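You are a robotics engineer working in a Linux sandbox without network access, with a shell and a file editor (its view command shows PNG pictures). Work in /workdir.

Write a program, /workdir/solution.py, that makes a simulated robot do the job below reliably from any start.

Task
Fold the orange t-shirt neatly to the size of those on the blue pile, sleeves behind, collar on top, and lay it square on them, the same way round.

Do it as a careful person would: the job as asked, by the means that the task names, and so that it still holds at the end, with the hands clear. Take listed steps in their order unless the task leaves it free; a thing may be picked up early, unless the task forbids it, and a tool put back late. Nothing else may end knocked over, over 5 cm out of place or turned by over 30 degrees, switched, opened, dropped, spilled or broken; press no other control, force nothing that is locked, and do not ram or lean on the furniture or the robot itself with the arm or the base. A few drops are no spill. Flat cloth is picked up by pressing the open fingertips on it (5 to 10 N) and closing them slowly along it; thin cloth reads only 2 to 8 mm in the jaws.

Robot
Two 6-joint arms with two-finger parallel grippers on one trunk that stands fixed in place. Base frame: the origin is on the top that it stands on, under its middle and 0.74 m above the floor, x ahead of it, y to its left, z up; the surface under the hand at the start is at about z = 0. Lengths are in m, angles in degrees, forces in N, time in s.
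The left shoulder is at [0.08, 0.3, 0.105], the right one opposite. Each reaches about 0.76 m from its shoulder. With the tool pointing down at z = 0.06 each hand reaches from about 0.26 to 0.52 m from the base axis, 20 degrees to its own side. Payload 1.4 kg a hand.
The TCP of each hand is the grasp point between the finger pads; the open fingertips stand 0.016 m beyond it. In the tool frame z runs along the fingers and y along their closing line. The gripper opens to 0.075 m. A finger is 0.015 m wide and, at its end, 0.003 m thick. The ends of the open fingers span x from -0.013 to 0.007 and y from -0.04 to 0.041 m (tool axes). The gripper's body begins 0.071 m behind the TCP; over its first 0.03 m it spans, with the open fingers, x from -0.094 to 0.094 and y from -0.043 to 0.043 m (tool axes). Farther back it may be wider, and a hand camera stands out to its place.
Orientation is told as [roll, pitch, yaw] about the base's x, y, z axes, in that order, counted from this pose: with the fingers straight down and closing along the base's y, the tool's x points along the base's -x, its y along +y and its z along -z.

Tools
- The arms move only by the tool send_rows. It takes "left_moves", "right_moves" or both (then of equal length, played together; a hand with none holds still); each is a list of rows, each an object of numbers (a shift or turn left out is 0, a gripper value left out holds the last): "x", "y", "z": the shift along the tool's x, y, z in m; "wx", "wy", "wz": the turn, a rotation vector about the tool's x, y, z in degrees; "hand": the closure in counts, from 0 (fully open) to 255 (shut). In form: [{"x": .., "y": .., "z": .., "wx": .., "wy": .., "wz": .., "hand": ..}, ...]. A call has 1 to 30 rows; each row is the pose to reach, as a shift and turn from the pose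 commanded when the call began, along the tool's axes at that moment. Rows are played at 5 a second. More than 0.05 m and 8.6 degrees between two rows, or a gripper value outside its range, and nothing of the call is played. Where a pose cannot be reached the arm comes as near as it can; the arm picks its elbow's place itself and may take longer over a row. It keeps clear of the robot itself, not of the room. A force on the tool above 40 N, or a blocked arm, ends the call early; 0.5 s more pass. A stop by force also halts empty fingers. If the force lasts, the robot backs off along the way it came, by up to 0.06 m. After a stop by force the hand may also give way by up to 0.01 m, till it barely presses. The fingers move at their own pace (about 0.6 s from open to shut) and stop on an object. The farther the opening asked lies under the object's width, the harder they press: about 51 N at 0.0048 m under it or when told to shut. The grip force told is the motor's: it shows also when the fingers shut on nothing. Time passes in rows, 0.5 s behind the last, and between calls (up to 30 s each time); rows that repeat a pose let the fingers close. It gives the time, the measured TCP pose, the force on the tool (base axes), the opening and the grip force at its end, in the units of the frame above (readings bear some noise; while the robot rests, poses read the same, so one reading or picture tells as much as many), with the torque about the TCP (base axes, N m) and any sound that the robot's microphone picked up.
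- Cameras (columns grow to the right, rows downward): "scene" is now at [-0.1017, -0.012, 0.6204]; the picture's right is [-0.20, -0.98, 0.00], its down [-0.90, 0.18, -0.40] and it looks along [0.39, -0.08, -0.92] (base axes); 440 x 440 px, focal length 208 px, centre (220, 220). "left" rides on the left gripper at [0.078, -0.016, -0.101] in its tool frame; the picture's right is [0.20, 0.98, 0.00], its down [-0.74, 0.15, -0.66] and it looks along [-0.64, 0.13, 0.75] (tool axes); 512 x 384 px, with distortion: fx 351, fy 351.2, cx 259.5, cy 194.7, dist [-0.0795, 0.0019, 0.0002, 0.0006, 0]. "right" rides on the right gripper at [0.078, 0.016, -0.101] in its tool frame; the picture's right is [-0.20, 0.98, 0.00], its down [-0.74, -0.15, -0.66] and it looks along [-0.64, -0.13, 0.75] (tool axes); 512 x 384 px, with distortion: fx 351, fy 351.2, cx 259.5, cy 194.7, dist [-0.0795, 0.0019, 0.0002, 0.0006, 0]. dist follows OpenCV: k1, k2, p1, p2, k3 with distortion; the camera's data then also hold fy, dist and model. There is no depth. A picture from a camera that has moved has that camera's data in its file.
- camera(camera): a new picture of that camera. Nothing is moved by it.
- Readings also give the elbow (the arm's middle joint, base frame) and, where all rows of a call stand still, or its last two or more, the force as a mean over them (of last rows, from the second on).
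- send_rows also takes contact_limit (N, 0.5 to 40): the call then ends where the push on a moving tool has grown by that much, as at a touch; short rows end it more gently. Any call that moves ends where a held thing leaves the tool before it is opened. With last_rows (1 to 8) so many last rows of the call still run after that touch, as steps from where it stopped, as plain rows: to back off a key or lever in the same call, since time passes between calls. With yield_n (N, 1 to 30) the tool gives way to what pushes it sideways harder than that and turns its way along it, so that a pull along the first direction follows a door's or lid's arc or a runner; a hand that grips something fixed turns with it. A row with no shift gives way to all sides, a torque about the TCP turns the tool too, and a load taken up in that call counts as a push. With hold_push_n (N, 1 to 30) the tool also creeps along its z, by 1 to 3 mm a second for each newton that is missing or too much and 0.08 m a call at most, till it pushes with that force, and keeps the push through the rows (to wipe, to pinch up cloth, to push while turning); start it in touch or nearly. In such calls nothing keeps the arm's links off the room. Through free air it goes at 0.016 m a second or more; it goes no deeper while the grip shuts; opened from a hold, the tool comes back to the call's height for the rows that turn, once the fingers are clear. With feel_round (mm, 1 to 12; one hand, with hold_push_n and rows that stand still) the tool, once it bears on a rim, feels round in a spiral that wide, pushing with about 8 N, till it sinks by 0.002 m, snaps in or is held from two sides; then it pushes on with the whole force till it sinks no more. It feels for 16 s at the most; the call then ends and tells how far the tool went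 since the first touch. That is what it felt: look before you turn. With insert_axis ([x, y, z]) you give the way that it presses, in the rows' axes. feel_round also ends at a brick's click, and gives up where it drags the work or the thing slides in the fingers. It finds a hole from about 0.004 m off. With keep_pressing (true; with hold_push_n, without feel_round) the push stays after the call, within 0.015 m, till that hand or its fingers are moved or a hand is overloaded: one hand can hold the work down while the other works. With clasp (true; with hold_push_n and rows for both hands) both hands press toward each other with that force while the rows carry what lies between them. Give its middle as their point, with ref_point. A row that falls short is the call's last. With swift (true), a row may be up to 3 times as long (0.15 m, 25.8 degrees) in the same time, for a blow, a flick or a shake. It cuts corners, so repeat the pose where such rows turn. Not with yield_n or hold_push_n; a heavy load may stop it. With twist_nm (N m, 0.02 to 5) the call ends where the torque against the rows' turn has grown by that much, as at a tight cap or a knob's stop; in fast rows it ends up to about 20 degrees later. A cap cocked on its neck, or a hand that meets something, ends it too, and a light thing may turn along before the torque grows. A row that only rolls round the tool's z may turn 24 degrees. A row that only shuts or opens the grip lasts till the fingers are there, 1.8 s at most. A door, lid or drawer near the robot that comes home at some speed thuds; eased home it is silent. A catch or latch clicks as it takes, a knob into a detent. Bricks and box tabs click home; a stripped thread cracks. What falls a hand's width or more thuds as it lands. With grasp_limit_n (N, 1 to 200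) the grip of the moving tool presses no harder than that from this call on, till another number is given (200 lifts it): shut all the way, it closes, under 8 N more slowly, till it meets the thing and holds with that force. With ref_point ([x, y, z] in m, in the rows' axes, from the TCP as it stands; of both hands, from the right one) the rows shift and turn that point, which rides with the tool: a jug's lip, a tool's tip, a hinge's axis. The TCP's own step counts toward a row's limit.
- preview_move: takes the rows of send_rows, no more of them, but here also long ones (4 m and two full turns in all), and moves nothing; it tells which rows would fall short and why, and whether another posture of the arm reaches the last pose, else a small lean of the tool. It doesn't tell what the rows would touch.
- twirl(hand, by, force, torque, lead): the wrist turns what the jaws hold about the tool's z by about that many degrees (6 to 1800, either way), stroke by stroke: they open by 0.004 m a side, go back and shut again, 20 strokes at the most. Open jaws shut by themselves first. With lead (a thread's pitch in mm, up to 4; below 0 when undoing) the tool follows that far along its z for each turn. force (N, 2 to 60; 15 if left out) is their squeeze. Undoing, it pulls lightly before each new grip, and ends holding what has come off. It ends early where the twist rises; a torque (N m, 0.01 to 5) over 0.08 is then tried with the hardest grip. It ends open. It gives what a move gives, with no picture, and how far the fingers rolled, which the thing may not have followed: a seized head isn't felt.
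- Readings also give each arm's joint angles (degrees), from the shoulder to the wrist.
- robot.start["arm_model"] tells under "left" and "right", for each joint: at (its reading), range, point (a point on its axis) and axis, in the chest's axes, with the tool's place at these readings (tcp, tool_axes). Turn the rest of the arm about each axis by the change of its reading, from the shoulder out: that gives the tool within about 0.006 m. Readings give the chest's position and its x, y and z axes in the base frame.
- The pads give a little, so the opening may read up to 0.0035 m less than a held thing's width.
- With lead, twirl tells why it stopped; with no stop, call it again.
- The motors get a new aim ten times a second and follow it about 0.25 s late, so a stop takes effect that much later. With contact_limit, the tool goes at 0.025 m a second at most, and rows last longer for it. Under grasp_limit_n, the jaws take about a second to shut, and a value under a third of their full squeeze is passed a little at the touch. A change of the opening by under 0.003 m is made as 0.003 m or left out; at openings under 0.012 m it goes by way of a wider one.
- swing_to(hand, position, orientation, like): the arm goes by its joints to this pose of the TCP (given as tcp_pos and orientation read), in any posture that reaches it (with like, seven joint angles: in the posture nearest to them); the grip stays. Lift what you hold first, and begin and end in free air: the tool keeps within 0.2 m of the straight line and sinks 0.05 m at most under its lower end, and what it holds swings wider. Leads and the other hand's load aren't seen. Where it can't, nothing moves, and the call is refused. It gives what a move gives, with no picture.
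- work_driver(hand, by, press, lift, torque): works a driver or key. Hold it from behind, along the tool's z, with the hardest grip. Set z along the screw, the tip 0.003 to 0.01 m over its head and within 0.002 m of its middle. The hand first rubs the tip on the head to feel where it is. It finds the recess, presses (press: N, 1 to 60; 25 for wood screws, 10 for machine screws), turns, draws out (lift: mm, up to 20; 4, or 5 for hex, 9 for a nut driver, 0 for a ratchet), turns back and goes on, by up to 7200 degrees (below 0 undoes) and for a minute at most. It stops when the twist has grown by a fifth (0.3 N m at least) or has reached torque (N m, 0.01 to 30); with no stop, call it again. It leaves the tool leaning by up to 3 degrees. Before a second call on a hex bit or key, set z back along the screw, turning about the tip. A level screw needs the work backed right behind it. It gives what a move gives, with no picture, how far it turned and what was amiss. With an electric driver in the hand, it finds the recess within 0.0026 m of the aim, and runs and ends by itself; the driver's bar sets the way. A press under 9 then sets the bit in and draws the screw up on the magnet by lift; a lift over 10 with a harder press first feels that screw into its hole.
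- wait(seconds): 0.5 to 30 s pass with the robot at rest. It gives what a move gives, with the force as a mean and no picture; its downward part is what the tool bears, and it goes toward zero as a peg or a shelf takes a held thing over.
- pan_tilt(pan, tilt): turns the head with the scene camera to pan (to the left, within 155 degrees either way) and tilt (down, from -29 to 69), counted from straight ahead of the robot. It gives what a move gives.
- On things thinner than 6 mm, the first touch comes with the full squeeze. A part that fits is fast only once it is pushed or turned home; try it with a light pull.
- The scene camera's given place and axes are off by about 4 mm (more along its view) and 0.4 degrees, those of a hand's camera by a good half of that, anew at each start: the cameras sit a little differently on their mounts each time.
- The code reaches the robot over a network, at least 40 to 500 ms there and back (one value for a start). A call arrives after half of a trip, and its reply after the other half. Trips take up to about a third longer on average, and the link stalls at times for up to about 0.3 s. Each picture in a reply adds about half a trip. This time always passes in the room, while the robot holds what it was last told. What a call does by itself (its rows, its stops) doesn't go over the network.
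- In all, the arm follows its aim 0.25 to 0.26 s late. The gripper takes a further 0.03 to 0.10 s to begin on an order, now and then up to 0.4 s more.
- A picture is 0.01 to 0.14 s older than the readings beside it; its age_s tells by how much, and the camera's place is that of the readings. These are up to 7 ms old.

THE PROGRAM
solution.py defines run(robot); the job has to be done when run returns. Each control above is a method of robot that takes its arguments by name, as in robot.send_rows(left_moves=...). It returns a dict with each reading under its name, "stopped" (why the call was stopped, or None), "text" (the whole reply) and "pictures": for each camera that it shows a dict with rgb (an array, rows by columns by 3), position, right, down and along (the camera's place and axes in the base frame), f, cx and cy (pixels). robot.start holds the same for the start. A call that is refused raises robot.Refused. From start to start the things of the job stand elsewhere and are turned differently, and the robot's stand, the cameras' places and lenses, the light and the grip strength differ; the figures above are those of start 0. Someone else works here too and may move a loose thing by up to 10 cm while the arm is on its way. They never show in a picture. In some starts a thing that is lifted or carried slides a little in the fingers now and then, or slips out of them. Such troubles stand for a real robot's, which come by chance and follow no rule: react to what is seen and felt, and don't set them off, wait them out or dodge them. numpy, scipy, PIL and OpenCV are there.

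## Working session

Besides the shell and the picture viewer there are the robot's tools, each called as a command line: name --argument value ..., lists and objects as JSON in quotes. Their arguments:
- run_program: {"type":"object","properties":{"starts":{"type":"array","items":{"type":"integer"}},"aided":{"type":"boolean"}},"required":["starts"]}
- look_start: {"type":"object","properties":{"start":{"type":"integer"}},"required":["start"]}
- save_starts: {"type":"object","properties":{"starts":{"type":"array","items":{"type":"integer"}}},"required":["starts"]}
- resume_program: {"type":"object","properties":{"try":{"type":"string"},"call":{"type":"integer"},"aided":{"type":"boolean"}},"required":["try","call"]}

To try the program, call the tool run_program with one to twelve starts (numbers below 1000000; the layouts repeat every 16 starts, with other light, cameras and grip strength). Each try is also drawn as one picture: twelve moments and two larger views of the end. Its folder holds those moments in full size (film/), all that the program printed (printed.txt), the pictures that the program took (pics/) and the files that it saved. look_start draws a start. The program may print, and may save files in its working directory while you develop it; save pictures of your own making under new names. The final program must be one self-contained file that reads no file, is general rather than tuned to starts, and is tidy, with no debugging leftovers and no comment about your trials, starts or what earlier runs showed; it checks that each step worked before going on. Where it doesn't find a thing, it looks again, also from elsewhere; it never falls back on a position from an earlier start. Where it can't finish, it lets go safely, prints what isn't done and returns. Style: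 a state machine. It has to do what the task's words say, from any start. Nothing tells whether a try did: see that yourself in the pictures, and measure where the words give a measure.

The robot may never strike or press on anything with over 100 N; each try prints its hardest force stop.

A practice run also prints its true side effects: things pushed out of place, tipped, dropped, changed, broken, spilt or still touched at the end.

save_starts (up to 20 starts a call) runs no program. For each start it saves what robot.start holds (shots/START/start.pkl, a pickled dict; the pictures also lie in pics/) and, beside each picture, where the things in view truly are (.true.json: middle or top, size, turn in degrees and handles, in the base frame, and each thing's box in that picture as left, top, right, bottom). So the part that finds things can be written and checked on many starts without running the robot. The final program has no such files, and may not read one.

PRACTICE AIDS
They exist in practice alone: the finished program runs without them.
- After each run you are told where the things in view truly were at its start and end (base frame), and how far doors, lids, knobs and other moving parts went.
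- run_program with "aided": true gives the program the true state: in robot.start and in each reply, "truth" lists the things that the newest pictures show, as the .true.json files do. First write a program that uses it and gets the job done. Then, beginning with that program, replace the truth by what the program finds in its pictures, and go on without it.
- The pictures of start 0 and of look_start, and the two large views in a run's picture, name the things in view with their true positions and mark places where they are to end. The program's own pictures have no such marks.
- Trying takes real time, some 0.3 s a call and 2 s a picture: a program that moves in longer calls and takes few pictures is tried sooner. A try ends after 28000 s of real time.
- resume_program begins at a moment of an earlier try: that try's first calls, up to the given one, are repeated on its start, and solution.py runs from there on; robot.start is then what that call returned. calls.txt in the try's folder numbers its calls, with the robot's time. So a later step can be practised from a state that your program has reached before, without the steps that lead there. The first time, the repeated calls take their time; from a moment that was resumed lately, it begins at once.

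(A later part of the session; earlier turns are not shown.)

View /tmp/a.png

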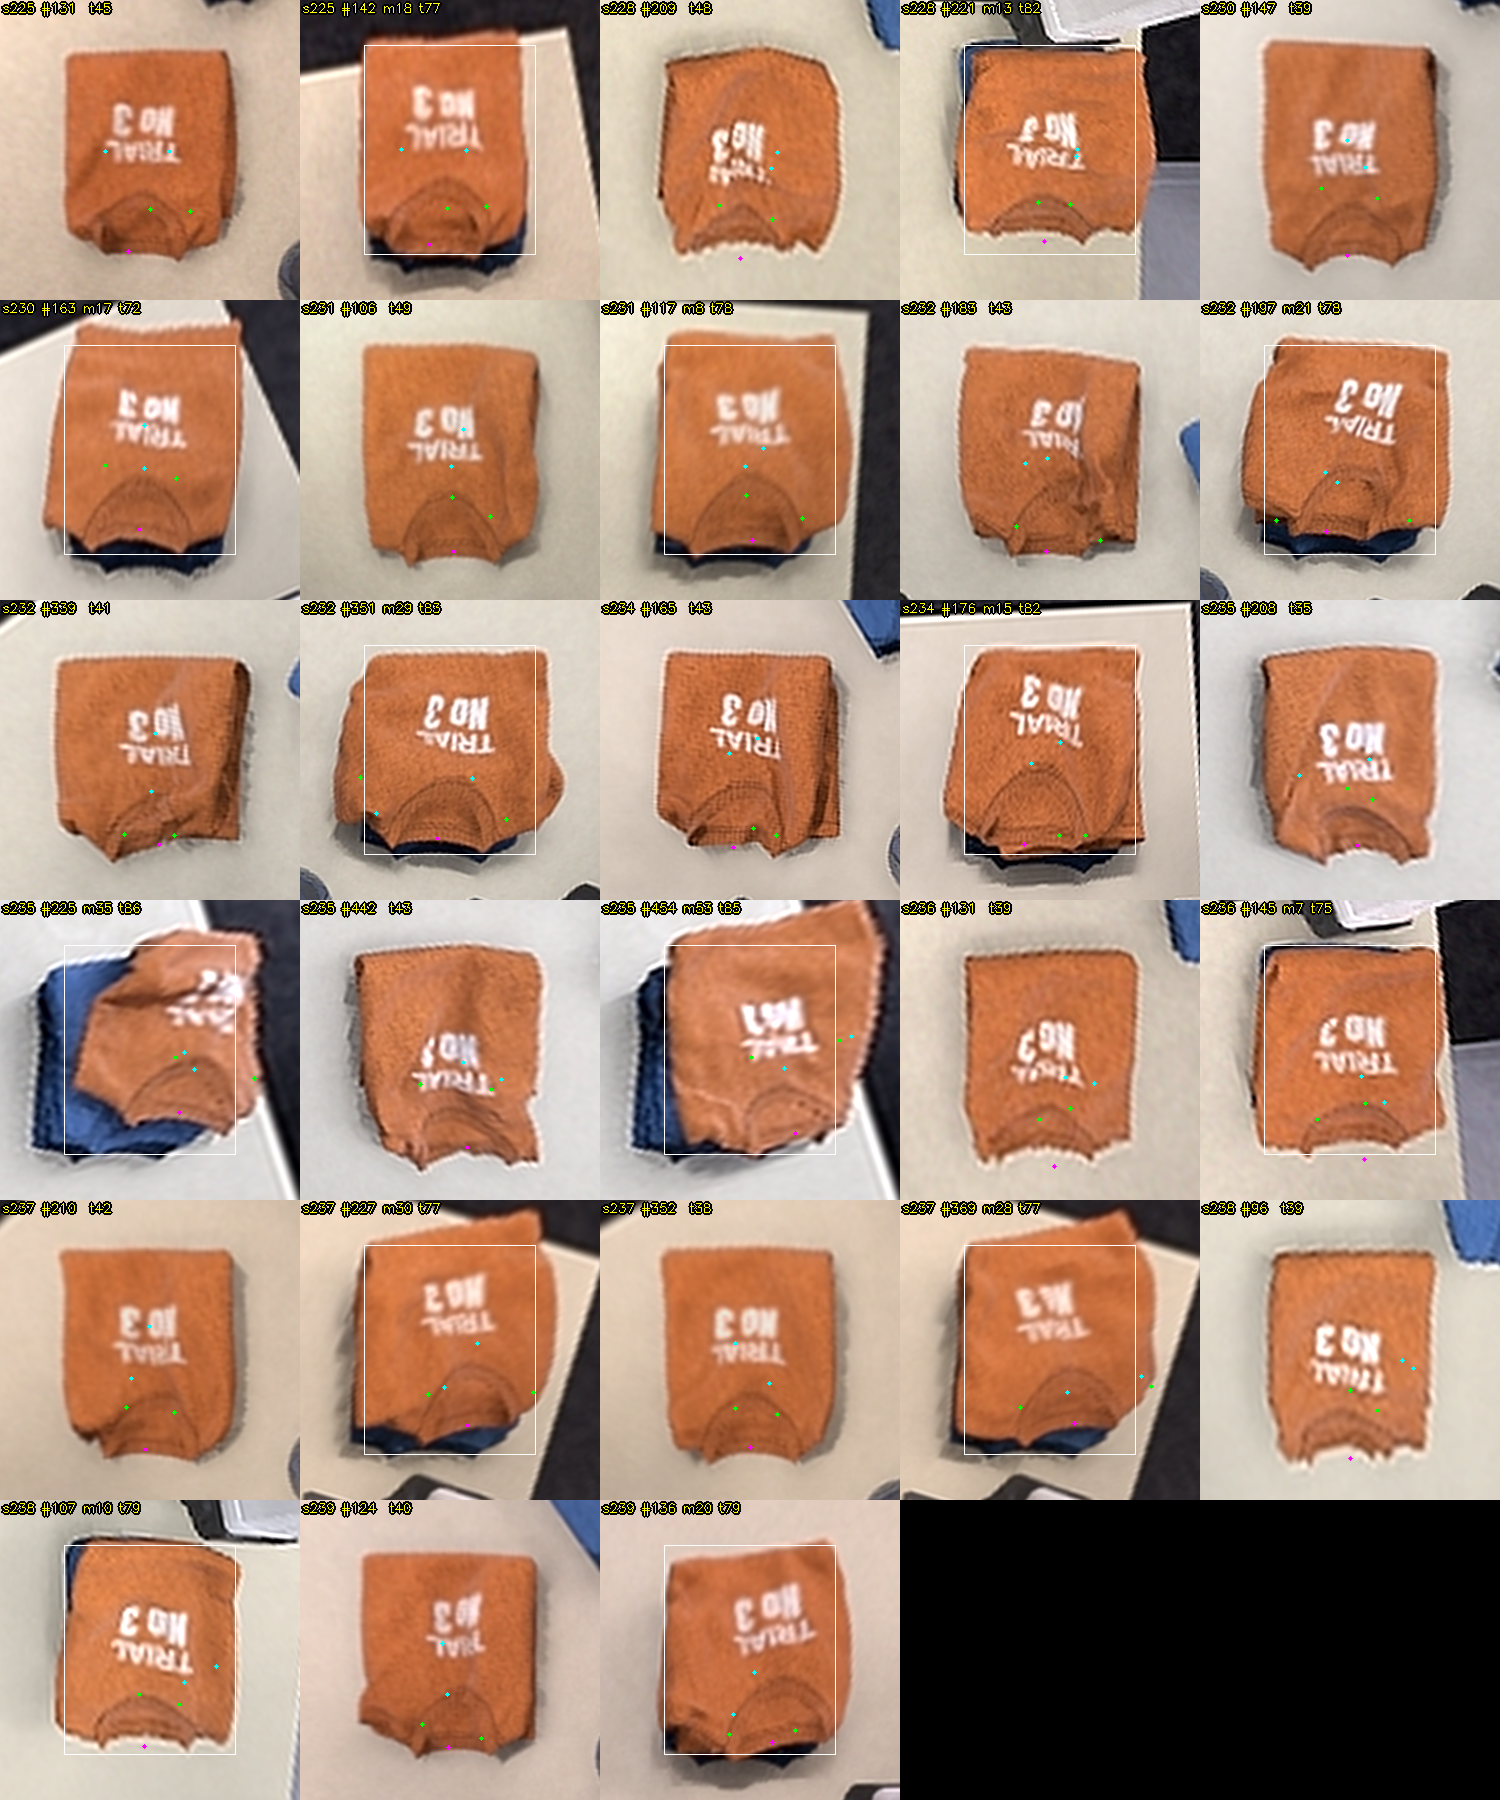

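```bash
cd /workdir; cat dev/sheet.py; python3 dev/sheet.py 108 224 2>&1 | tail -3; grep "holds\|fold?\|FIT\|lay \|shortened" runs/108_start224/log.txt | cut -c1-200 | head -70
```

```text
import sys,glob,cv2,numpy as np,re
# sheet.py RUN pattern width starts... : one row per start
run,pat,w=sys.argv[1],sys.argv[2],int(sys.argv[3]); starts=sys.argv[4:] or sorted((d.split('start')[-1] for d in glob.glob(f'/workdir/runs/{run}_*')),key=int)
cols=1760//w; cells=[]
for s in starts:
    fs=[f for f in sorted(glob.glob(f'/workdir/runs/{run}_*start{s}/t*.jpg')) if re.search(pat,f.split('/')[-1])]
    row=[]
    for f in fs:
        im=cv2.imread(f); h=int(w*0.72); k=min(w/im.shape[1],h/im.shape[0]); im=cv2.resize(im,None,fx=k,fy=k,interpolation=cv2.INTER_AREA if k<1 else cv2.INTER_CUBIC)[:h,:w]
        c=np.zeros((h,w,3),np.uint8); c[:im.shape[0],:im.shape[1]]=im
        t=f's{s} '+f.split('/')[-1][1:-4]; cv2.putText(c,t,(2,12),0,0.45,(0,0,0),3); cv2.putText(c,t,(2,12),0,0.45,(0,255,255),1); row.append(c)
    cells.append(row)
n=max(map(len,cells)); blank=np.zeros((int(w*0.72),w,3),np.uint8)
if n<=cols//2 or n==1:
    flat=[c for r in cells for c in r+[blank]*(n-len(r))]; cols=cols//n*n
else:
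    cols=min(cols,n); flat=[c for r in cells for c in r+[blank]*(-len(r)%cols)]
flat+=[blank]*(-len(flat)%cols)
cv2.imwrite('/tmp/a.png',np.vstack([np.hstack(flat[i:i+cols]) for i in range(0,len(flat),cols)]))
    run,pat,w=sys.argv[1],sys.argv[2],int(sys.argv[3]); starts=sys.argv[4:] or sorted((d.split('start')[-1] for d in glob.glob(f'/workdir/runs/{run}_*')),key=int)
                                          ~~~~~~~~^^^
IndexError: list index out of range
#5 t5 FIT 0.28 up 0 exp 0 [0.91, 0.0, 0.0, 0.0, 0.41, 0.0] hem 0.00
#5 t5 fold? hem None shoulder 1.00 sleeve 0.81
#5 t5 holds {} doubts {}
#18 t42 lay [ 0.21 -0.15] 14.0 depth 0.339 20 21
#22 t51 FIT 0.76 up 1 exp 0 [0.0, 0.0, 1.0, 1.0, 0.0, 0.5] hem 1.00
#22 t51 fold? hem 0 shoulder 0.00 sleeve 0.22
#22 t51 holds {(3, 2): 3.6} doubts {2: 0.0, 3: 0.0, 5: 0.0}
#33 t66 lay [ 0.195 -0.18 ] 21.0 depth 0.405 21 23
#37 t77 FIT 0.96 up 1 exp 1 [0.91, 0.0, 1.0, 1.0, 0.24, 0.0] hem 1.00
#37 t77 fold? hem 0 shoulder 1.00 sleeve 0.67
#37 t77 holds {(5, 4): 5.2, (2, 3): 5.8} doubts {0: 0.0, 2: 0.0, 3: 0.0, 4: 0.0, 5: 1.4}
#52 t95 lay [ 0.195 -0.15 ] 14.0 depth 0.313 19 20
#56 t104 FIT 0.76 up 1 exp 1 [0.0, 0.0, 1.0, 1.0, 0.06, 0.69] hem 1.00
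#56 t104 fold? hem 0 shoulder 0.00 sleeve 0.33
#56 t104 holds {(3, 2): 4.4} doubts {2: 0.0, 3: 0.0, 5: 0.0}
#66 t117 lay [ 0.195 -0.18 ] 21.0 depth 0.405 21 24
#70 t127 FIT 0.84 up 1 exp 1 [0.55, 0.0, 1.0, 1.0, 0.12, 0.0] hem 1.00
#70 t127 fold? hem 0 shoulder 0.85 sleeve 0.48
#70 t127 holds {(2, 3): 5.7} doubts {0: 1.2, 2: 0.0, 3: 0.0, 4: 0.0}
#79 t139 lay [ 0.195 -0.18 ] 21.0 depth 0.405 21 21
#83 t149 FIT 0.98 up 1 exp 1 [1.0, 1.0, 0.35, 0.59, 0.0, 0.88] hem 0.97
#83 t149 fold? hem 0 shoulder 1.00 sleeve 0.48
#83 t149 holds {(1, 0): 3.7, (5, 4): 6.4, (1, 2): 1.4} doubts {0: 0.0, 1: 0.0, 2: 0.0, 3: 0.0, 4: 1.8, 5: 0.0}
#94 t164 lay [ 0.255 -0.12 ] 0.0 depth 0.372 20 20
#98 t174 FIT 1.01 up 1 exp 1 [1.0, 1.0, 0.59, 0.76, 1.0, 0.0] hem 1.00
#98 t174 fold? hem 0 shoulder 1.00 sleeve 1.00
#110 t189 lay [ 0.21  -0.195] 14.0 depth 0.344 20 21
#116 t200 FIT 0.77 up 0 exp 1 [0.18, 0.91, 1.0, 0.47, 0.0, 0.38] hem 0.84
#116 t200 fold? hem None shoulder 0.54 sleeve 0.00
#116 t200 holds {(1, 2): 4.1} doubts {1: 0.0, 2: 0.0, 5: 0.0}
#127 t216 lay [ 0.255 -0.12 ] 0.0 depth 0.372 20 23
#131 t226 FIT 0.65 up 1 exp 1 [1.0, 0.82, 0.24, 0.06, 0.94, 0.0] hem 0.49
#131 t226 fold? hem None shoulder 1.00 sleeve 1.00
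#131 t226 holds {(0, 1): 5.8, (1, 0): 4.5} doubts {0: 0.0, 1: 0.0, 4: 0.0}
#140 t238 lay [ 0.165 -0.165] 14.0 depth 0.365 20 20
#144 t247 FIT 0.55 up 0 exp 1 [0.0, 0.09, 1.0, 0.35, 0.0, 0.0] hem 1.00
#144 t247 fold? hem 0 shoulder 0.00 sleeve 0.15
#144 t247 holds {(2, 3): 2.5} doubts {2: 0.0, 3: 0.0}
#155 t262 lay [ 0.195 -0.18 ] 21.0 depth 0.405 21 22
#159 t272 FIT 0.70 up 1 exp 1 [0.0, 0.45, 1.0, 0.29, 0.0, 0.25] hem 1.00
#159 t272 fold? hem 0 shoulder 0.00 sleeve 0.07
#159 t272 holds {(2, 3): 6.6} doubts {2: 0.0, 3: 0.0, 5: 0.0}
#170 t286 lay [ 0.195 -0.18 ] 21.0 depth 0.405 21 21
#174 t296 FIT 0.73 up 1 exp 1 [0.27, 1.0, 1.0, 0.0, 0.0, 0.62] hem 0.51
#174 t296 fold? hem None shoulder 0.62 sleeve 0.04
#174 t296 holds {(1, 2): 6.2, (2, 1): 8.6} doubts {1: 0.0, 2: 0.0, 5: 0.0}
#185 t311 lay [ 0.255 -0.12 ] 0.0 depth 0.372 20 22
#189 t322 FIT 0.60 up 1 exp 1 [0.18, 1.0, 1.0, 0.0, 0.0, 0.0] hem 0.65
#189 t322 fold? hem None shoulder 0.46 sleeve 0.00
#189 t322 holds {(1, 2): 11.1} doubts {1: 0.0, 2: 0.0}
#200 t336 lay [ 0.255 -0.12 ] 0.0 depth 0.372 20 21
#204 t346 FIT 0.63 up 1 exp 1 [0.18, 0.73, 1.0, 0.0, 0.0, 0.0] hem 0.81
#204 t346 fold? hem None shoulder 0.54 sleeve 0.00
#204 t346 holds {} doubts {2: 0.0}
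#213 t358 lay [ 0.21 -0.15] 14.0 depth 0.374 20 21
#217 t368 FIT 0.57 up 0 exp 0 [0.0, 1.0, 0.0, 0.0, 0.0, 1.0] hem 0.54
#217 t368 fold? hem None shoulder 0.38 sleeve 0.00
#217 t368 holds {} doubts {}
#227 t382 lay [ 0.21  -0.135] 14.0 depth 0.375 20 21
#231 t393 FIT 0.80 up 1 exp 0 [1.0, 0.64, 1.0, 0.24, 0.0, 0.12] hem 0.76
#231 t393 fold? hem 0.05237038712672254 shoulder 1.00 sleeve 0.33
#231 t393 holds {(0, 1): 6.3, (1, 0): 6.6, (0, 3): 4.6, (1, 2): 7.3} doubts {0: 0.0, 1: 1.2, 2: 0.0, 3: 0.1, 5: 0.0}
#245 t410 lay [ 0.24  -0.135] 0.0 depth 0.372 20 23
#249 t420 FIT 0.76 up 0 exp 1 [0.0, 0.82, 1.0, 0.35, 0.0, 0.25] hem 1.00
#249 t420 fold? hem 0 shoulder 0.38 sleeve 0.00
#249 t420 holds {(1, 2): 5.7} doubts {1: 0.0, 2: 0.0, 3: 0.0, 5: 0.0}
#261 t435 lay [ 0.255 -0.12 ] 0.0 depth 0.372 20 21
#265 t445 FIT 0.88 up 1 exp 1 [1.0, 0.09, 0.29, 1.0, 0.59, 0.0] hem 1.00
#265 t445 fold? hem 0 shoulder 1.00 sleeve 1.00
#276 t459 lay [ 0.21  -0.195] 14.0 depth 0.344 20 22
```

```bash
cd /workdir; python3 dev/sheet.py 108 . 290 224; grep "span\|held" runs/108_start224/log.txt | awk '/held/{if(l)print l; l=$0; next}{sub(/^#[0-9]+ t[0-9]+ span/,""); l=l" |"$0}END{print l}' | cut -c1-220
```

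```text
#9 t32 held {'left': 0.0028, 'right': 0.0028} | 0.153 lag -0.0017 | 0.193 lag 0.0004 | 0.233 lag 0.0015 | 0.273 lag 0.0022 | 0.313 lag 0.0039 | 0.353 lag 0.0059 | 0.393 lag 0.0048 | 0.433 lag 0.0078 | 0.473 lag 0.0174
#28 t60 held {'left': 0.0022, 'right': 0.0022} | 0.286 lag -0.0018 | 0.301 lag 0.0019 | 0.316 lag 0.0052 | 0.331 lag 0.0100 | 0.346 lag 0.0176
#43 t86 held {'left': 0.0031, 'right': 0.0022} | 0.357 lag 0.0036 | 0.372 lag 0.0037 | 0.387 lag 0.0032 | 0.402 lag 0.0048 | 0.417 lag 0.0052 | 0.432 lag 0.0074 | 0.447 lag 0.0070 | 0.462 lag 0.0082 | 0.477 lag 0.0118
#62 t112 held {'left': 0.0022, 'right': 0.0025} | 0.282 lag 0.0048 | 0.297 lag 0.0057 | 0.312 lag 0.0093 | 0.327 lag 0.0153
#76 t135 held {'left': 0.0034, 'right': 0.0028} | 0.281 lag 0.0058 | 0.296 lag 0.0088 | 0.311 lag 0.0112
#89 t158 held {'left': 0.002, 'right': 0.0031} | 0.312 lag 0.0025 | 0.327 lag 0.0056 | 0.342 lag 0.0036 | 0.357 lag 0.0055 | 0.372 lag 0.0125
#104 t182 held {'left': 0.002, 'right': 0.0028} | 0.371 lag -0.0015 | 0.379 lag 0.0022 | 0.387 lag 0.0046 | 0.395 lag 0.0060 | 0.403 lag 0.0099 | 0.411 lag 0.0135
#122 t210 held {'left': 0.002, 'right': 0.0025} | 0.350 lag 0.0008 | 0.365 lag 0.0044 | 0.380 lag 0.0063 | 0.395 lag 0.0092 | 0.410 lag 0.0172
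#137 t234 held {'left': 0.0039, 'right': 0.0031} | 0.245 lag 0.0029 | 0.260 lag 0.0079 | 0.275 lag 0.0148
#150 t256 held {'left': 0.0022, 'right': 0.0028} | 0.243 lag -0.0004 | 0.258 lag 0.0067 | 0.273 lag 0.0063 | 0.288 lag 0.0095 | 0.303 lag 0.0169
#165 t280 held {'left': 0.0028, 'right': 0.0028} | 0.258 lag 0.0005 | 0.273 lag 0.0050 | 0.288 lag 0.0051 | 0.303 lag 0.0090 | 0.318 lag 0.0163
#180 t305 held {'left': 0.0022, 'right': 0.0025} | 0.334 lag 0.0014 | 0.349 lag 0.0031 | 0.364 lag 0.0047 | 0.379 lag 0.0090 | 0.394 lag 0.0114
#195 t330 held {'left': 0.0025, 'right': 0.002} | 0.345 lag -0.0008 | 0.360 lag 0.0018 | 0.375 lag 0.0048 | 0.390 lag 0.0072 | 0.405 lag 0.0140
#210 t354 held {'left': 0.0031, 'right': 0.0017} | 0.330 lag 0.0034 | 0.370 lag 0.0072 | 0.410 lag 0.0170
#223 t377 held {'left': 0.0022, 'right': 0.0022} | 0.299 lag 0.0042 | 0.339 lag 0.0079 | 0.379 lag 0.0107 | 0.419 lag 0.0287
#237 t402 held {'left': 0.0022, 'right': 0.0022} | 0.313 lag 0.0017 | 0.328 lag 0.0058 | 0.343 lag 0.0045 | 0.358 lag 0.0043 | 0.373 lag 0.0024 | 0.388 lag 0.0056 | 0.403 lag 0.0077 | 0.418 lag 0.0147
#255 t429 held {'left': 0.0025, 'right': 0.0025} | 0.345 lag 0.0010 | 0.360 lag 0.0046 | 0.375 lag 0.0046 | 0.390 lag 0.0069 | 0.405 lag 0.0097 | 0.420 lag 0.0163
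#271 t453 held {'left': 0.0025, 'right': 0.0025} | 0.359 lag 0.0007 | 0.367 lag 0.0040 | 0.375 lag 0.0070 | 0.383 lag 0.0103 | 0.391 lag 0.0146
#288 t480 held {'left': 0.0022, 'right': 0.0031} | 0.271 lag 0.0007 | 0.311 lag 0.0058 | 0.351 lag 0.0092 | 0.391 lag 0.0281
#302 t502 held {'left': 0.0025, 'right': 0.0031} | 0.338 lag 0.0021 | 0.353 lag 0.0030 | 0.368 lag 0.0050 | 0.383 lag 0.0090 | 0.398 lag 0.0170
#317 t526 held {'left': 0.0022, 'right': 0.0028} | 0.348 lag -0.0010 | 0.363 lag 0.0031 | 0.378 lag 0.0057 | 0.393 lag 0.0128
#331 t549 held {'left': 0.0025, 'right': 0.0025} | 0.319 lag 0.0002 | 0.334 lag 0.0054 | 0.349 lag 0.0050 | 0.364 lag 0.0069 | 0.379 lag 0.0084 | 0.394 lag 0.0121
#347 t573 held {'left': 0.0022, 'right': 0.0025} | 0.341 lag -0.0007 | 0.356 lag 0.0028 | 0.371 lag 0.0045 | 0.386 lag 0.0056 | 0.401 lag 0.0086 | 0.416 lag 0.0120
#363 t599 held {'left': 0.0022, 'right': 0.0022} | 0.347 lag 0.0035 | 0.362 lag 0.0083 | 0.377 lag 0.0071 | 0.392 lag 0.0077 | 0.407 lag 0.0129
#378 t623 held {'left': 0.0034, 'right': 0.0025} | 0.402 lag 0.0021 | 0.442 lag 0.0067 | 0.482 lag 0.0176
#391 t645 held {'left': 0.002, 'right': 0.0022} | 0.307 lag 0.0013 | 0.347 lag 0.0078 | 0.387 lag 0.0098 | 0.427 lag 0.0171
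#405 t670 held {'left': 0.0025, 'right': 0.0031} | 0.250 lag 0.0094 | 0.265 lag 0.0143
```

View /tmp/a.png

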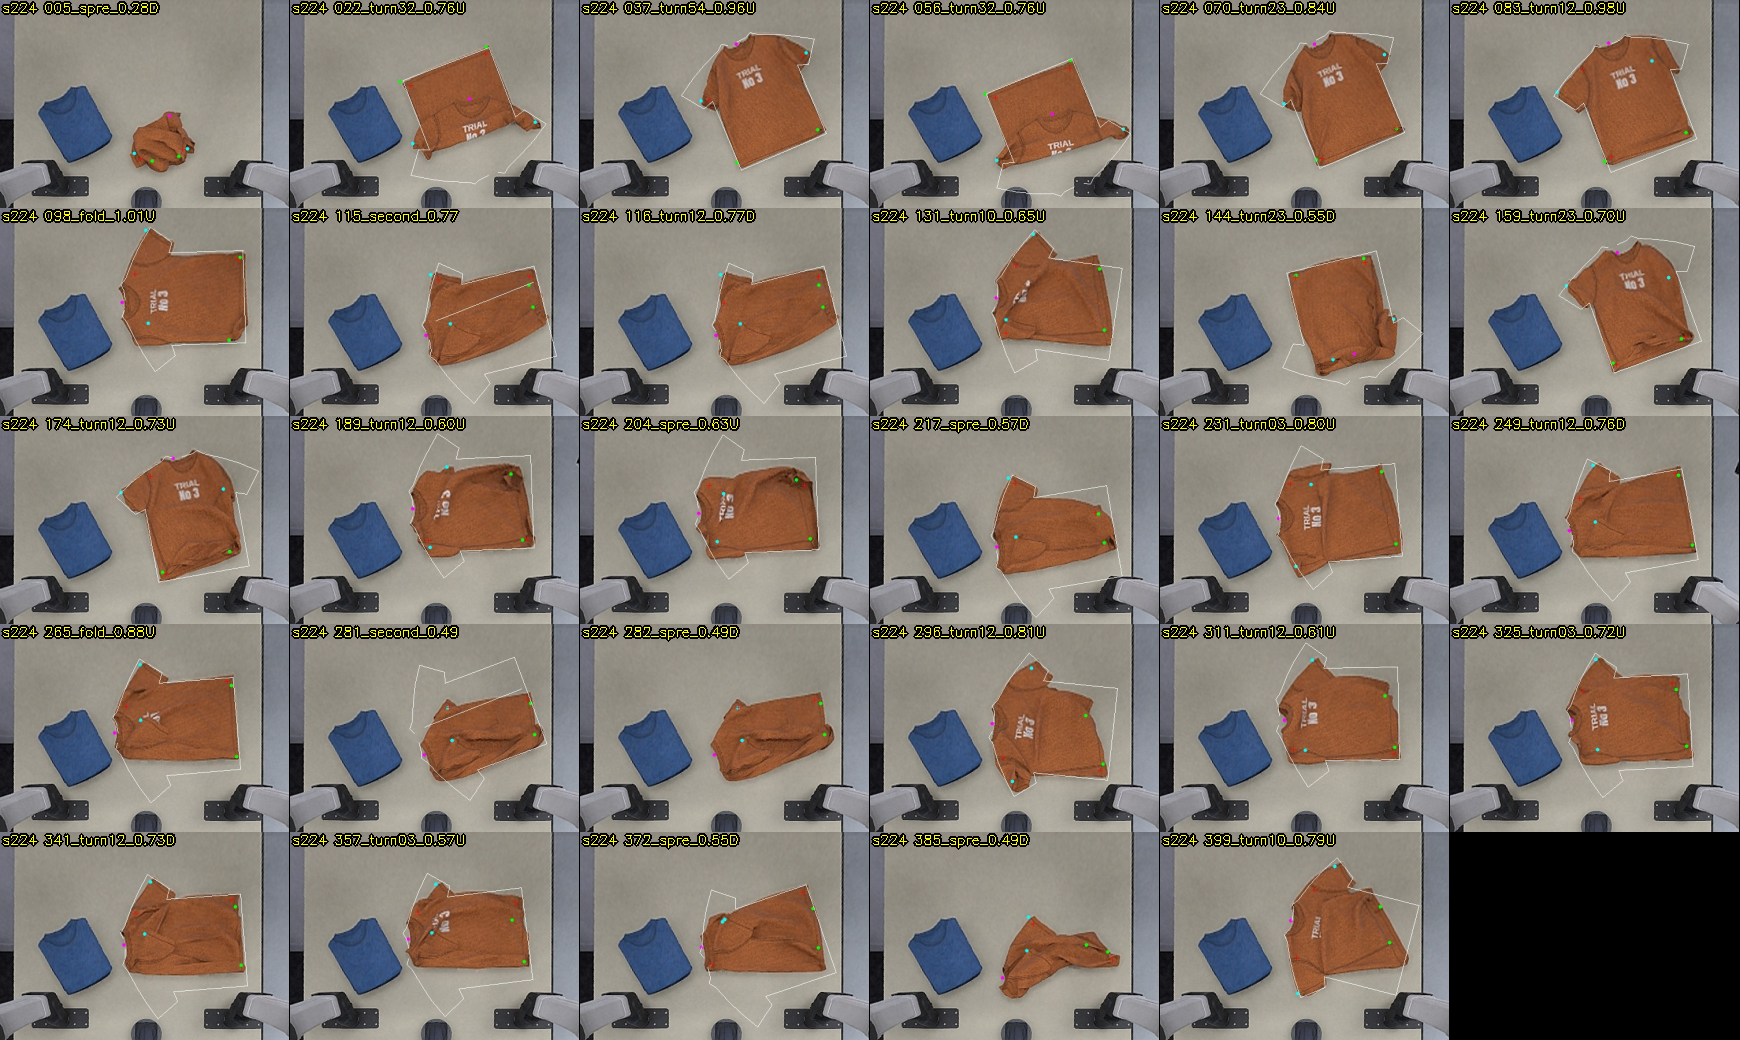

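```bash
cd /workdir; cat > dev/trans2.py <<'E'
import glob,re,sys,collections,numpy as np
rows=[]
for r in sys.argv[1].split(','):
  for d in sorted(glob.glob(f'/workdir/runs/{r}_start*')):
    seq=[f.split('/')[-1][5:-4] for f in sorted(glob.glob(d+'/t*.jpg'))]
    ev=[]
    for s in seq:
        m=re.match(r'(spre|turn(\d\d)|fold)_([\d.]+)([UD])',s)
        if m:
            k='spread' if m[1]=='spre' else 'fold' if m[1]=='fold' else 'shoul' if m[2] in('01','10') else 'sleev' if m[2] in('45','54') else 'hem' if m[2] in('23','32') else 'side'
            ev.append((k,float(m[3]),m[4]))
        elif s.startswith('second'): ev.append(('second',float(s.split('_')[1]),''))
        elif s.startswith('strip'): ev.append(('strip',0,''))
        elif s.startswith('packet'): ev.append(('packet',0,''))
    for i,e in enumerate(ev):
        if e[0] in('second','strip','packet'): continue
        nxt=ev[i+1] if i+1<len(ev) else None
        togo=None; n=0
        for f in ev[i:]:
            if f[0]=='strip': togo=n; break
            if f[0] not in('second','packet'): n+=1
        prev=ev[i-1][0] if i else 'start'
        rows.append((e[0],e[1],prev,nxt,togo,n,int(d.split('start')[1])%16))
def show(name,R):
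    if not R: return
    nx=np.array([r[3][1] for r in R if r[3]]); t=[r[4] if r[4] is not None else r[5]+5 for r in R]
    print('%-28s n%3d next med %.2f  >0.8 %.2f >0.97 %.2f | togo mean %.1f med %.0f'%(name,len(R),np.median(nx) if len(nx) else 0,(nx>0.8).mean(),(nx>0.97).mean(),np.mean(t),np.median(t)))
for lo,hi in((0,0.45),(0.45,0.58),(0.58,0.68),(0.68,0.76),(0.76,0.85),(0.85,0.97),(0.97,2)):
    for k in('spread','shoul','sleev','hem','side','fold'): show(f'{lo}-{hi} {k}',[r for r in rows if r[0]==k and lo<=r[1]<hi])
    print()
for p in('second','side','hem','shoul','sleev','spread'):
    for k in('spread','shoul','sleev','hem','side','fold'): show(f'after {p}: {k} (<0.85)',[r for r in rows if r[0]==k and r[2]==p and r[1]<0.85])
print()
for L in range(16): show(f'L{L} start',[r for r in rows if r[6]==L and r[2] in('start','packet')])
E
python3 dev/trans2.py 095,098,106,108 2>/dev/null; ls runs | sed 's/_.*//' | sort | uniq -c | awk '$1>5' | tail -12
```

```text
0-0.45 spread                n102 next med 0.50  >0.8 0.04 >0.97 0.00 | togo mean 9.9 med 8

0.45-0.58 spread             n 64 next med 0.68  >0.8 0.31 >0.97 0.08 | togo mean 9.2 med 8
0.45-0.58 hem                n  1 next med 0.70  >0.8 0.00 >0.97 0.00 | togo mean 23.0 med 23
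0.45-0.58 side               n  1 next med 0.55  >0.8 0.00 >0.97 0.00 | togo mean 9.0 med 9

0.58-0.68 spread             n 36 next med 0.73  >0.8 0.36 >0.97 0.08 | togo mean 8.1 med 6
0.58-0.68 shoul              n  2 next med 0.66  >0.8 0.00 >0.97 0.00 | togo mean 17.0 med 17
0.58-0.68 sleev              n  2 next med 0.77  >0.8 0.50 >0.97 0.00 | togo mean 5.0 med 5
0.58-0.68 hem                n 10 next med 0.85  >0.8 0.60 >0.97 0.40 | togo mean 8.1 med 8
0.58-0.68 side               n  3 next med 0.63  >0.8 0.00 >0.97 0.00 | togo mean 15.0 med 13

0.68-0.76 spread             n 17 next med 0.69  >0.8 0.25 >0.97 0.06 | togo mean 8.4 med 7
0.68-0.76 shoul              n  9 next med 0.84  >0.8 0.56 >0.97 0.33 | togo mean 5.6 med 5
0.68-0.76 sleev              n 14 next med 0.72  >0.8 0.36 >0.97 0.00 | togo mean 6.2 med 5
0.68-0.76 hem                n 13 next med 1.06  >0.8 0.77 >0.97 0.62 | togo mean 6.8 med 4
0.68-0.76 side               n 17 next med 0.73  >0.8 0.27 >0.97 0.07 | togo mean 10.2 med 8

0.76-0.85 spread             n  3 next med 0.74  >0.8 0.33 >0.97 0.00 | togo mean 10.7 med 8
0.76-0.85 shoul              n  6 next med 0.82  >0.8 0.60 >0.97 0.40 | togo mean 6.5 med 6
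0.76-0.85 sleev              n  7 next med 0.85  >0.8 0.67 >0.97 0.00 | togo mean 6.4 med 5
0.76-0.85 hem                n 21 next med 0.94  >0.8 0.80 >0.97 0.35 | togo mean 9.6 med 7
0.76-0.85 side               n 16 next med 0.90  >0.8 0.62 >0.97 0.19 | togo mean 9.2 med 8
0.76-0.85 fold               n  4 next med 0.82  >0.8 0.75 >0.97 0.00 | togo mean 2.5 med 2

0.85-0.97 spread             n  1 next med 0.77  >0.8 0.00 >0.97 0.00 | togo mean 5.0 med 5
0.85-0.97 shoul              n  3 next med 0.78  >0.8 0.33 >0.97 0.00 | togo mean 7.7 med 6
0.85-0.97 sleev              n  9 next med 0.88  >0.8 0.88 >0.97 0.12 | togo mean 9.6 med 8
0.85-0.97 hem                n 22 next med 1.00  >0.8 0.82 >0.97 0.55 | togo mean 6.4 med 4
0.85-0.97 side               n 27 next med 0.93  >0.8 0.72 >0.97 0.44 | togo mean 7.3 med 7
0.85-0.97 fold               n 24 next med 0.83  >0.8 0.75 >0.97 0.00 | togo mean 2.9 med 1

0.97-2 shoul                 n  1 next med 0.73  >0.8 0.00 >0.97 0.00 | togo mean 11.0 med 11
0.97-2 hem                   n  9 next med 1.01  >0.8 1.00 >0.97 0.78 | togo mean 5.6 med 5
0.97-2 side                  n 66 next med 1.04  >0.8 0.97 >0.97 0.58 | togo mean 4.1 med 2
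0.97-2 fold                  n 36 next med 0.84  >0.8 0.81 >0.97 0.00 | togo mean 2.8 med 1

after second: spread (<0.85) n  3 next med 0.71  >0.8 0.33 >0.97 0.00 | togo mean 7.7 med 5
after second: side (<0.85)   n  7 next med 0.93  >0.8 0.71 >0.97 0.14 | togo mean 6.7 med 2
after side: spread (<0.85)   n 13 next med 0.71  >0.8 0.38 >0.97 0.00 | togo mean 9.2 med 8
after side: shoul (<0.85)    n  3 next med 0.86  >0.8 0.67 >0.97 0.33 | togo mean 11.7 med 6
after side: hem (<0.85)      n  1 next med 1.09  >0.8 1.00 >0.97 1.00 | togo mean 2.0 med 2
after side: side (<0.85)     n 16 next med 0.72  >0.8 0.27 >0.97 0.00 | togo mean 11.9 med 12
after side: fold (<0.85)     n  3 next med 0.82  >0.8 0.67 >0.97 0.00 | togo mean 2.3 med 1
after hem: spread (<0.85)    n  9 next med 0.63  >0.8 0.33 >0.97 0.00 | togo mean 8.6 med 7
after hem: shoul (<0.85)     n  1 next med 0.58  >0.8 0.00 >0.97 0.00 | togo mean 6.0 med 6
after hem: sleev (<0.85)     n  1 next med 0.78  >0.8 0.00 >0.97 0.00 | togo mean 4.0 med 4
after hem: hem (<0.85)       n  5 next med 0.73  >0.8 0.20 >0.97 0.20 | togo mean 15.6 med 13
after hem: side (<0.85)      n  2 next med 0.99  >0.8 0.50 >0.97 0.50 | togo mean 11.5 med 12
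after shoul: spread (<0.85)  n  3 next med 0.75  >0.8 0.33 >0.97 0.00 | togo mean 5.7 med 6
after shoul: hem (<0.85)     n  9 next med 0.93  >0.8 0.78 >0.97 0.44 | togo mean 8.9 med 10
after shoul: side (<0.85)    n  1 next med 0.78  >0.8 0.00 >0.97 0.00 | togo mean 9.0 med 9
after sleev: spread (<0.85)  n  4 next med 0.81  >0.8 0.67 >0.97 0.33 | togo mean 5.2 med 6
after sleev: sleev (<0.85)   n  1 next med 0.91  >0.8 1.00 >0.97 0.00 | togo mean 5.0 med 5
after sleev: hem (<0.85)     n 11 next med 1.03  >0.8 0.91 >0.97 0.55 | togo mean 8.1 med 4
after spread: spread (<0.85) n123 next med 0.65  >0.8 0.23 >0.97 0.07 | togo mean 9.5 med 8
after spread: shoul (<0.85)  n 13 next med 0.80  >0.8 0.50 >0.97 0.33 | togo mean 6.3 med 5
after spread: sleev (<0.85)  n 21 next med 0.78  >0.8 0.45 >0.97 0.00 | togo mean 6.3 med 5
after spread: hem (<0.85)    n 19 next med 0.95  >0.8 0.72 >0.97 0.39 | togo mean 7.6 med 7
after spread: side (<0.85)   n 11 next med 0.76  >0.8 0.40 >0.97 0.20 | togo mean 9.5 med 8
after spread: fold (<0.85)   n  1 next med 0.82  >0.8 1.00 >0.97 0.00 | togo mean 3.0 med 3

L0 start                     n  5 next med 0.53  >0.8 0.00 >0.97 0.00 | togo mean 16.8 med 16
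L1 start                     n  5 next med 0.42  >0.8 0.00 >0.97 0.00 | togo mean 9.8 med 7
L3 start                     n  3 next med 0.50  >0.8 0.00 >0.97 0.00 | togo mean 8.7 med 8
L4 start                     n  5 next med 0.45  >0.8 0.00 >0.97 0.00 | togo mean 10.0 med 12
L5 start                     n  1 next med 0.73  >0.8 0.00 >0.97 0.00 | togo mean 13.0 med 13
L6 start                     n  2 next med 0.55  >0.8 0.00 >0.97 0.00 | togo mean 9.5 med 10
L7 start                     n  5 next med 0.59  >0.8 0.00 >0.97 0.00 | togo mean 10.4 med 6
L8 start                     n  6 next med 0.38  >0.8 0.00 >0.97 0.00 | togo mean 11.3 med 10
L9 start                     n  1 next med 0.73  >0.8 0.00 >0.97 0.00 | togo mean 6.0 med 6
L10 start                    n  2 next med 0.49  >0.8 0.00 >0.97 0.00 | togo mean 7.5 med 8
L11 start                    n  6 next med 0.44  >0.8 0.17 >0.97 0.00 | togo mean 11.0 med 11
L12 start                    n  5 next med 0.44  >0.8 0.00 >0.97 0.00 | togo mean 7.6 med 9
L13 start                    n  6 next med 0.58  >0.8 0.00 >0.97 0.00 | togo mean 8.0 med 7
L14 start                    n  7 next med 0.53  >0.8 0.00 >0.97 0.00 | togo mean 6.1 med 6
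L15 start                    n  3 next med 0.65  >0.8 0.00 >0.97 0.00 | togo mean 11.3 med 9
     12 005
      8 058
     12 067
     12 068
     12 082
     12 096
     12 098
     12 106
     12 108
```

```bash
cd /workdir; python3 dev/sheet.py 108 'spre|turn|fold|second' 290 239 228; grep "fold?" runs/108_start239/log.txt | cut -c1-120 | tail -14
```

```text
#137 t301 fold? hem None shoulder 0.00 sleeve 0.00
#147 t325 fold? hem None shoulder 1.00 sleeve 1.00
#158 t352 fold? hem None shoulder 0.86 sleeve 0.93
#179 t391 fold? hem 0 shoulder 1.00 sleeve 1.00
#196 t422 fold? hem 0 shoulder 1.00 sleeve 0.11
#212 t451 fold? hem 0 shoulder 1.00 sleeve 1.00
#228 t481 fold? hem 0 shoulder 0.57 sleeve 0.00
#243 t509 fold? hem 0 shoulder 1.00 sleeve 1.00
#260 t540 fold? hem 0 shoulder 0.57 sleeve 0.00
#273 t565 fold? hem None shoulder 0.79 sleeve 0.30
#286 t592 fold? hem None shoulder 0.00 sleeve 0.00
#301 t621 fold? hem 0 shoulder 1.00 sleeve 1.00
#317 t650 fold? hem 0 shoulder 0.86 sleeve 0.15
#333 t679 fold? hem 0 shoulder 1.00 sleeve 1.00
```

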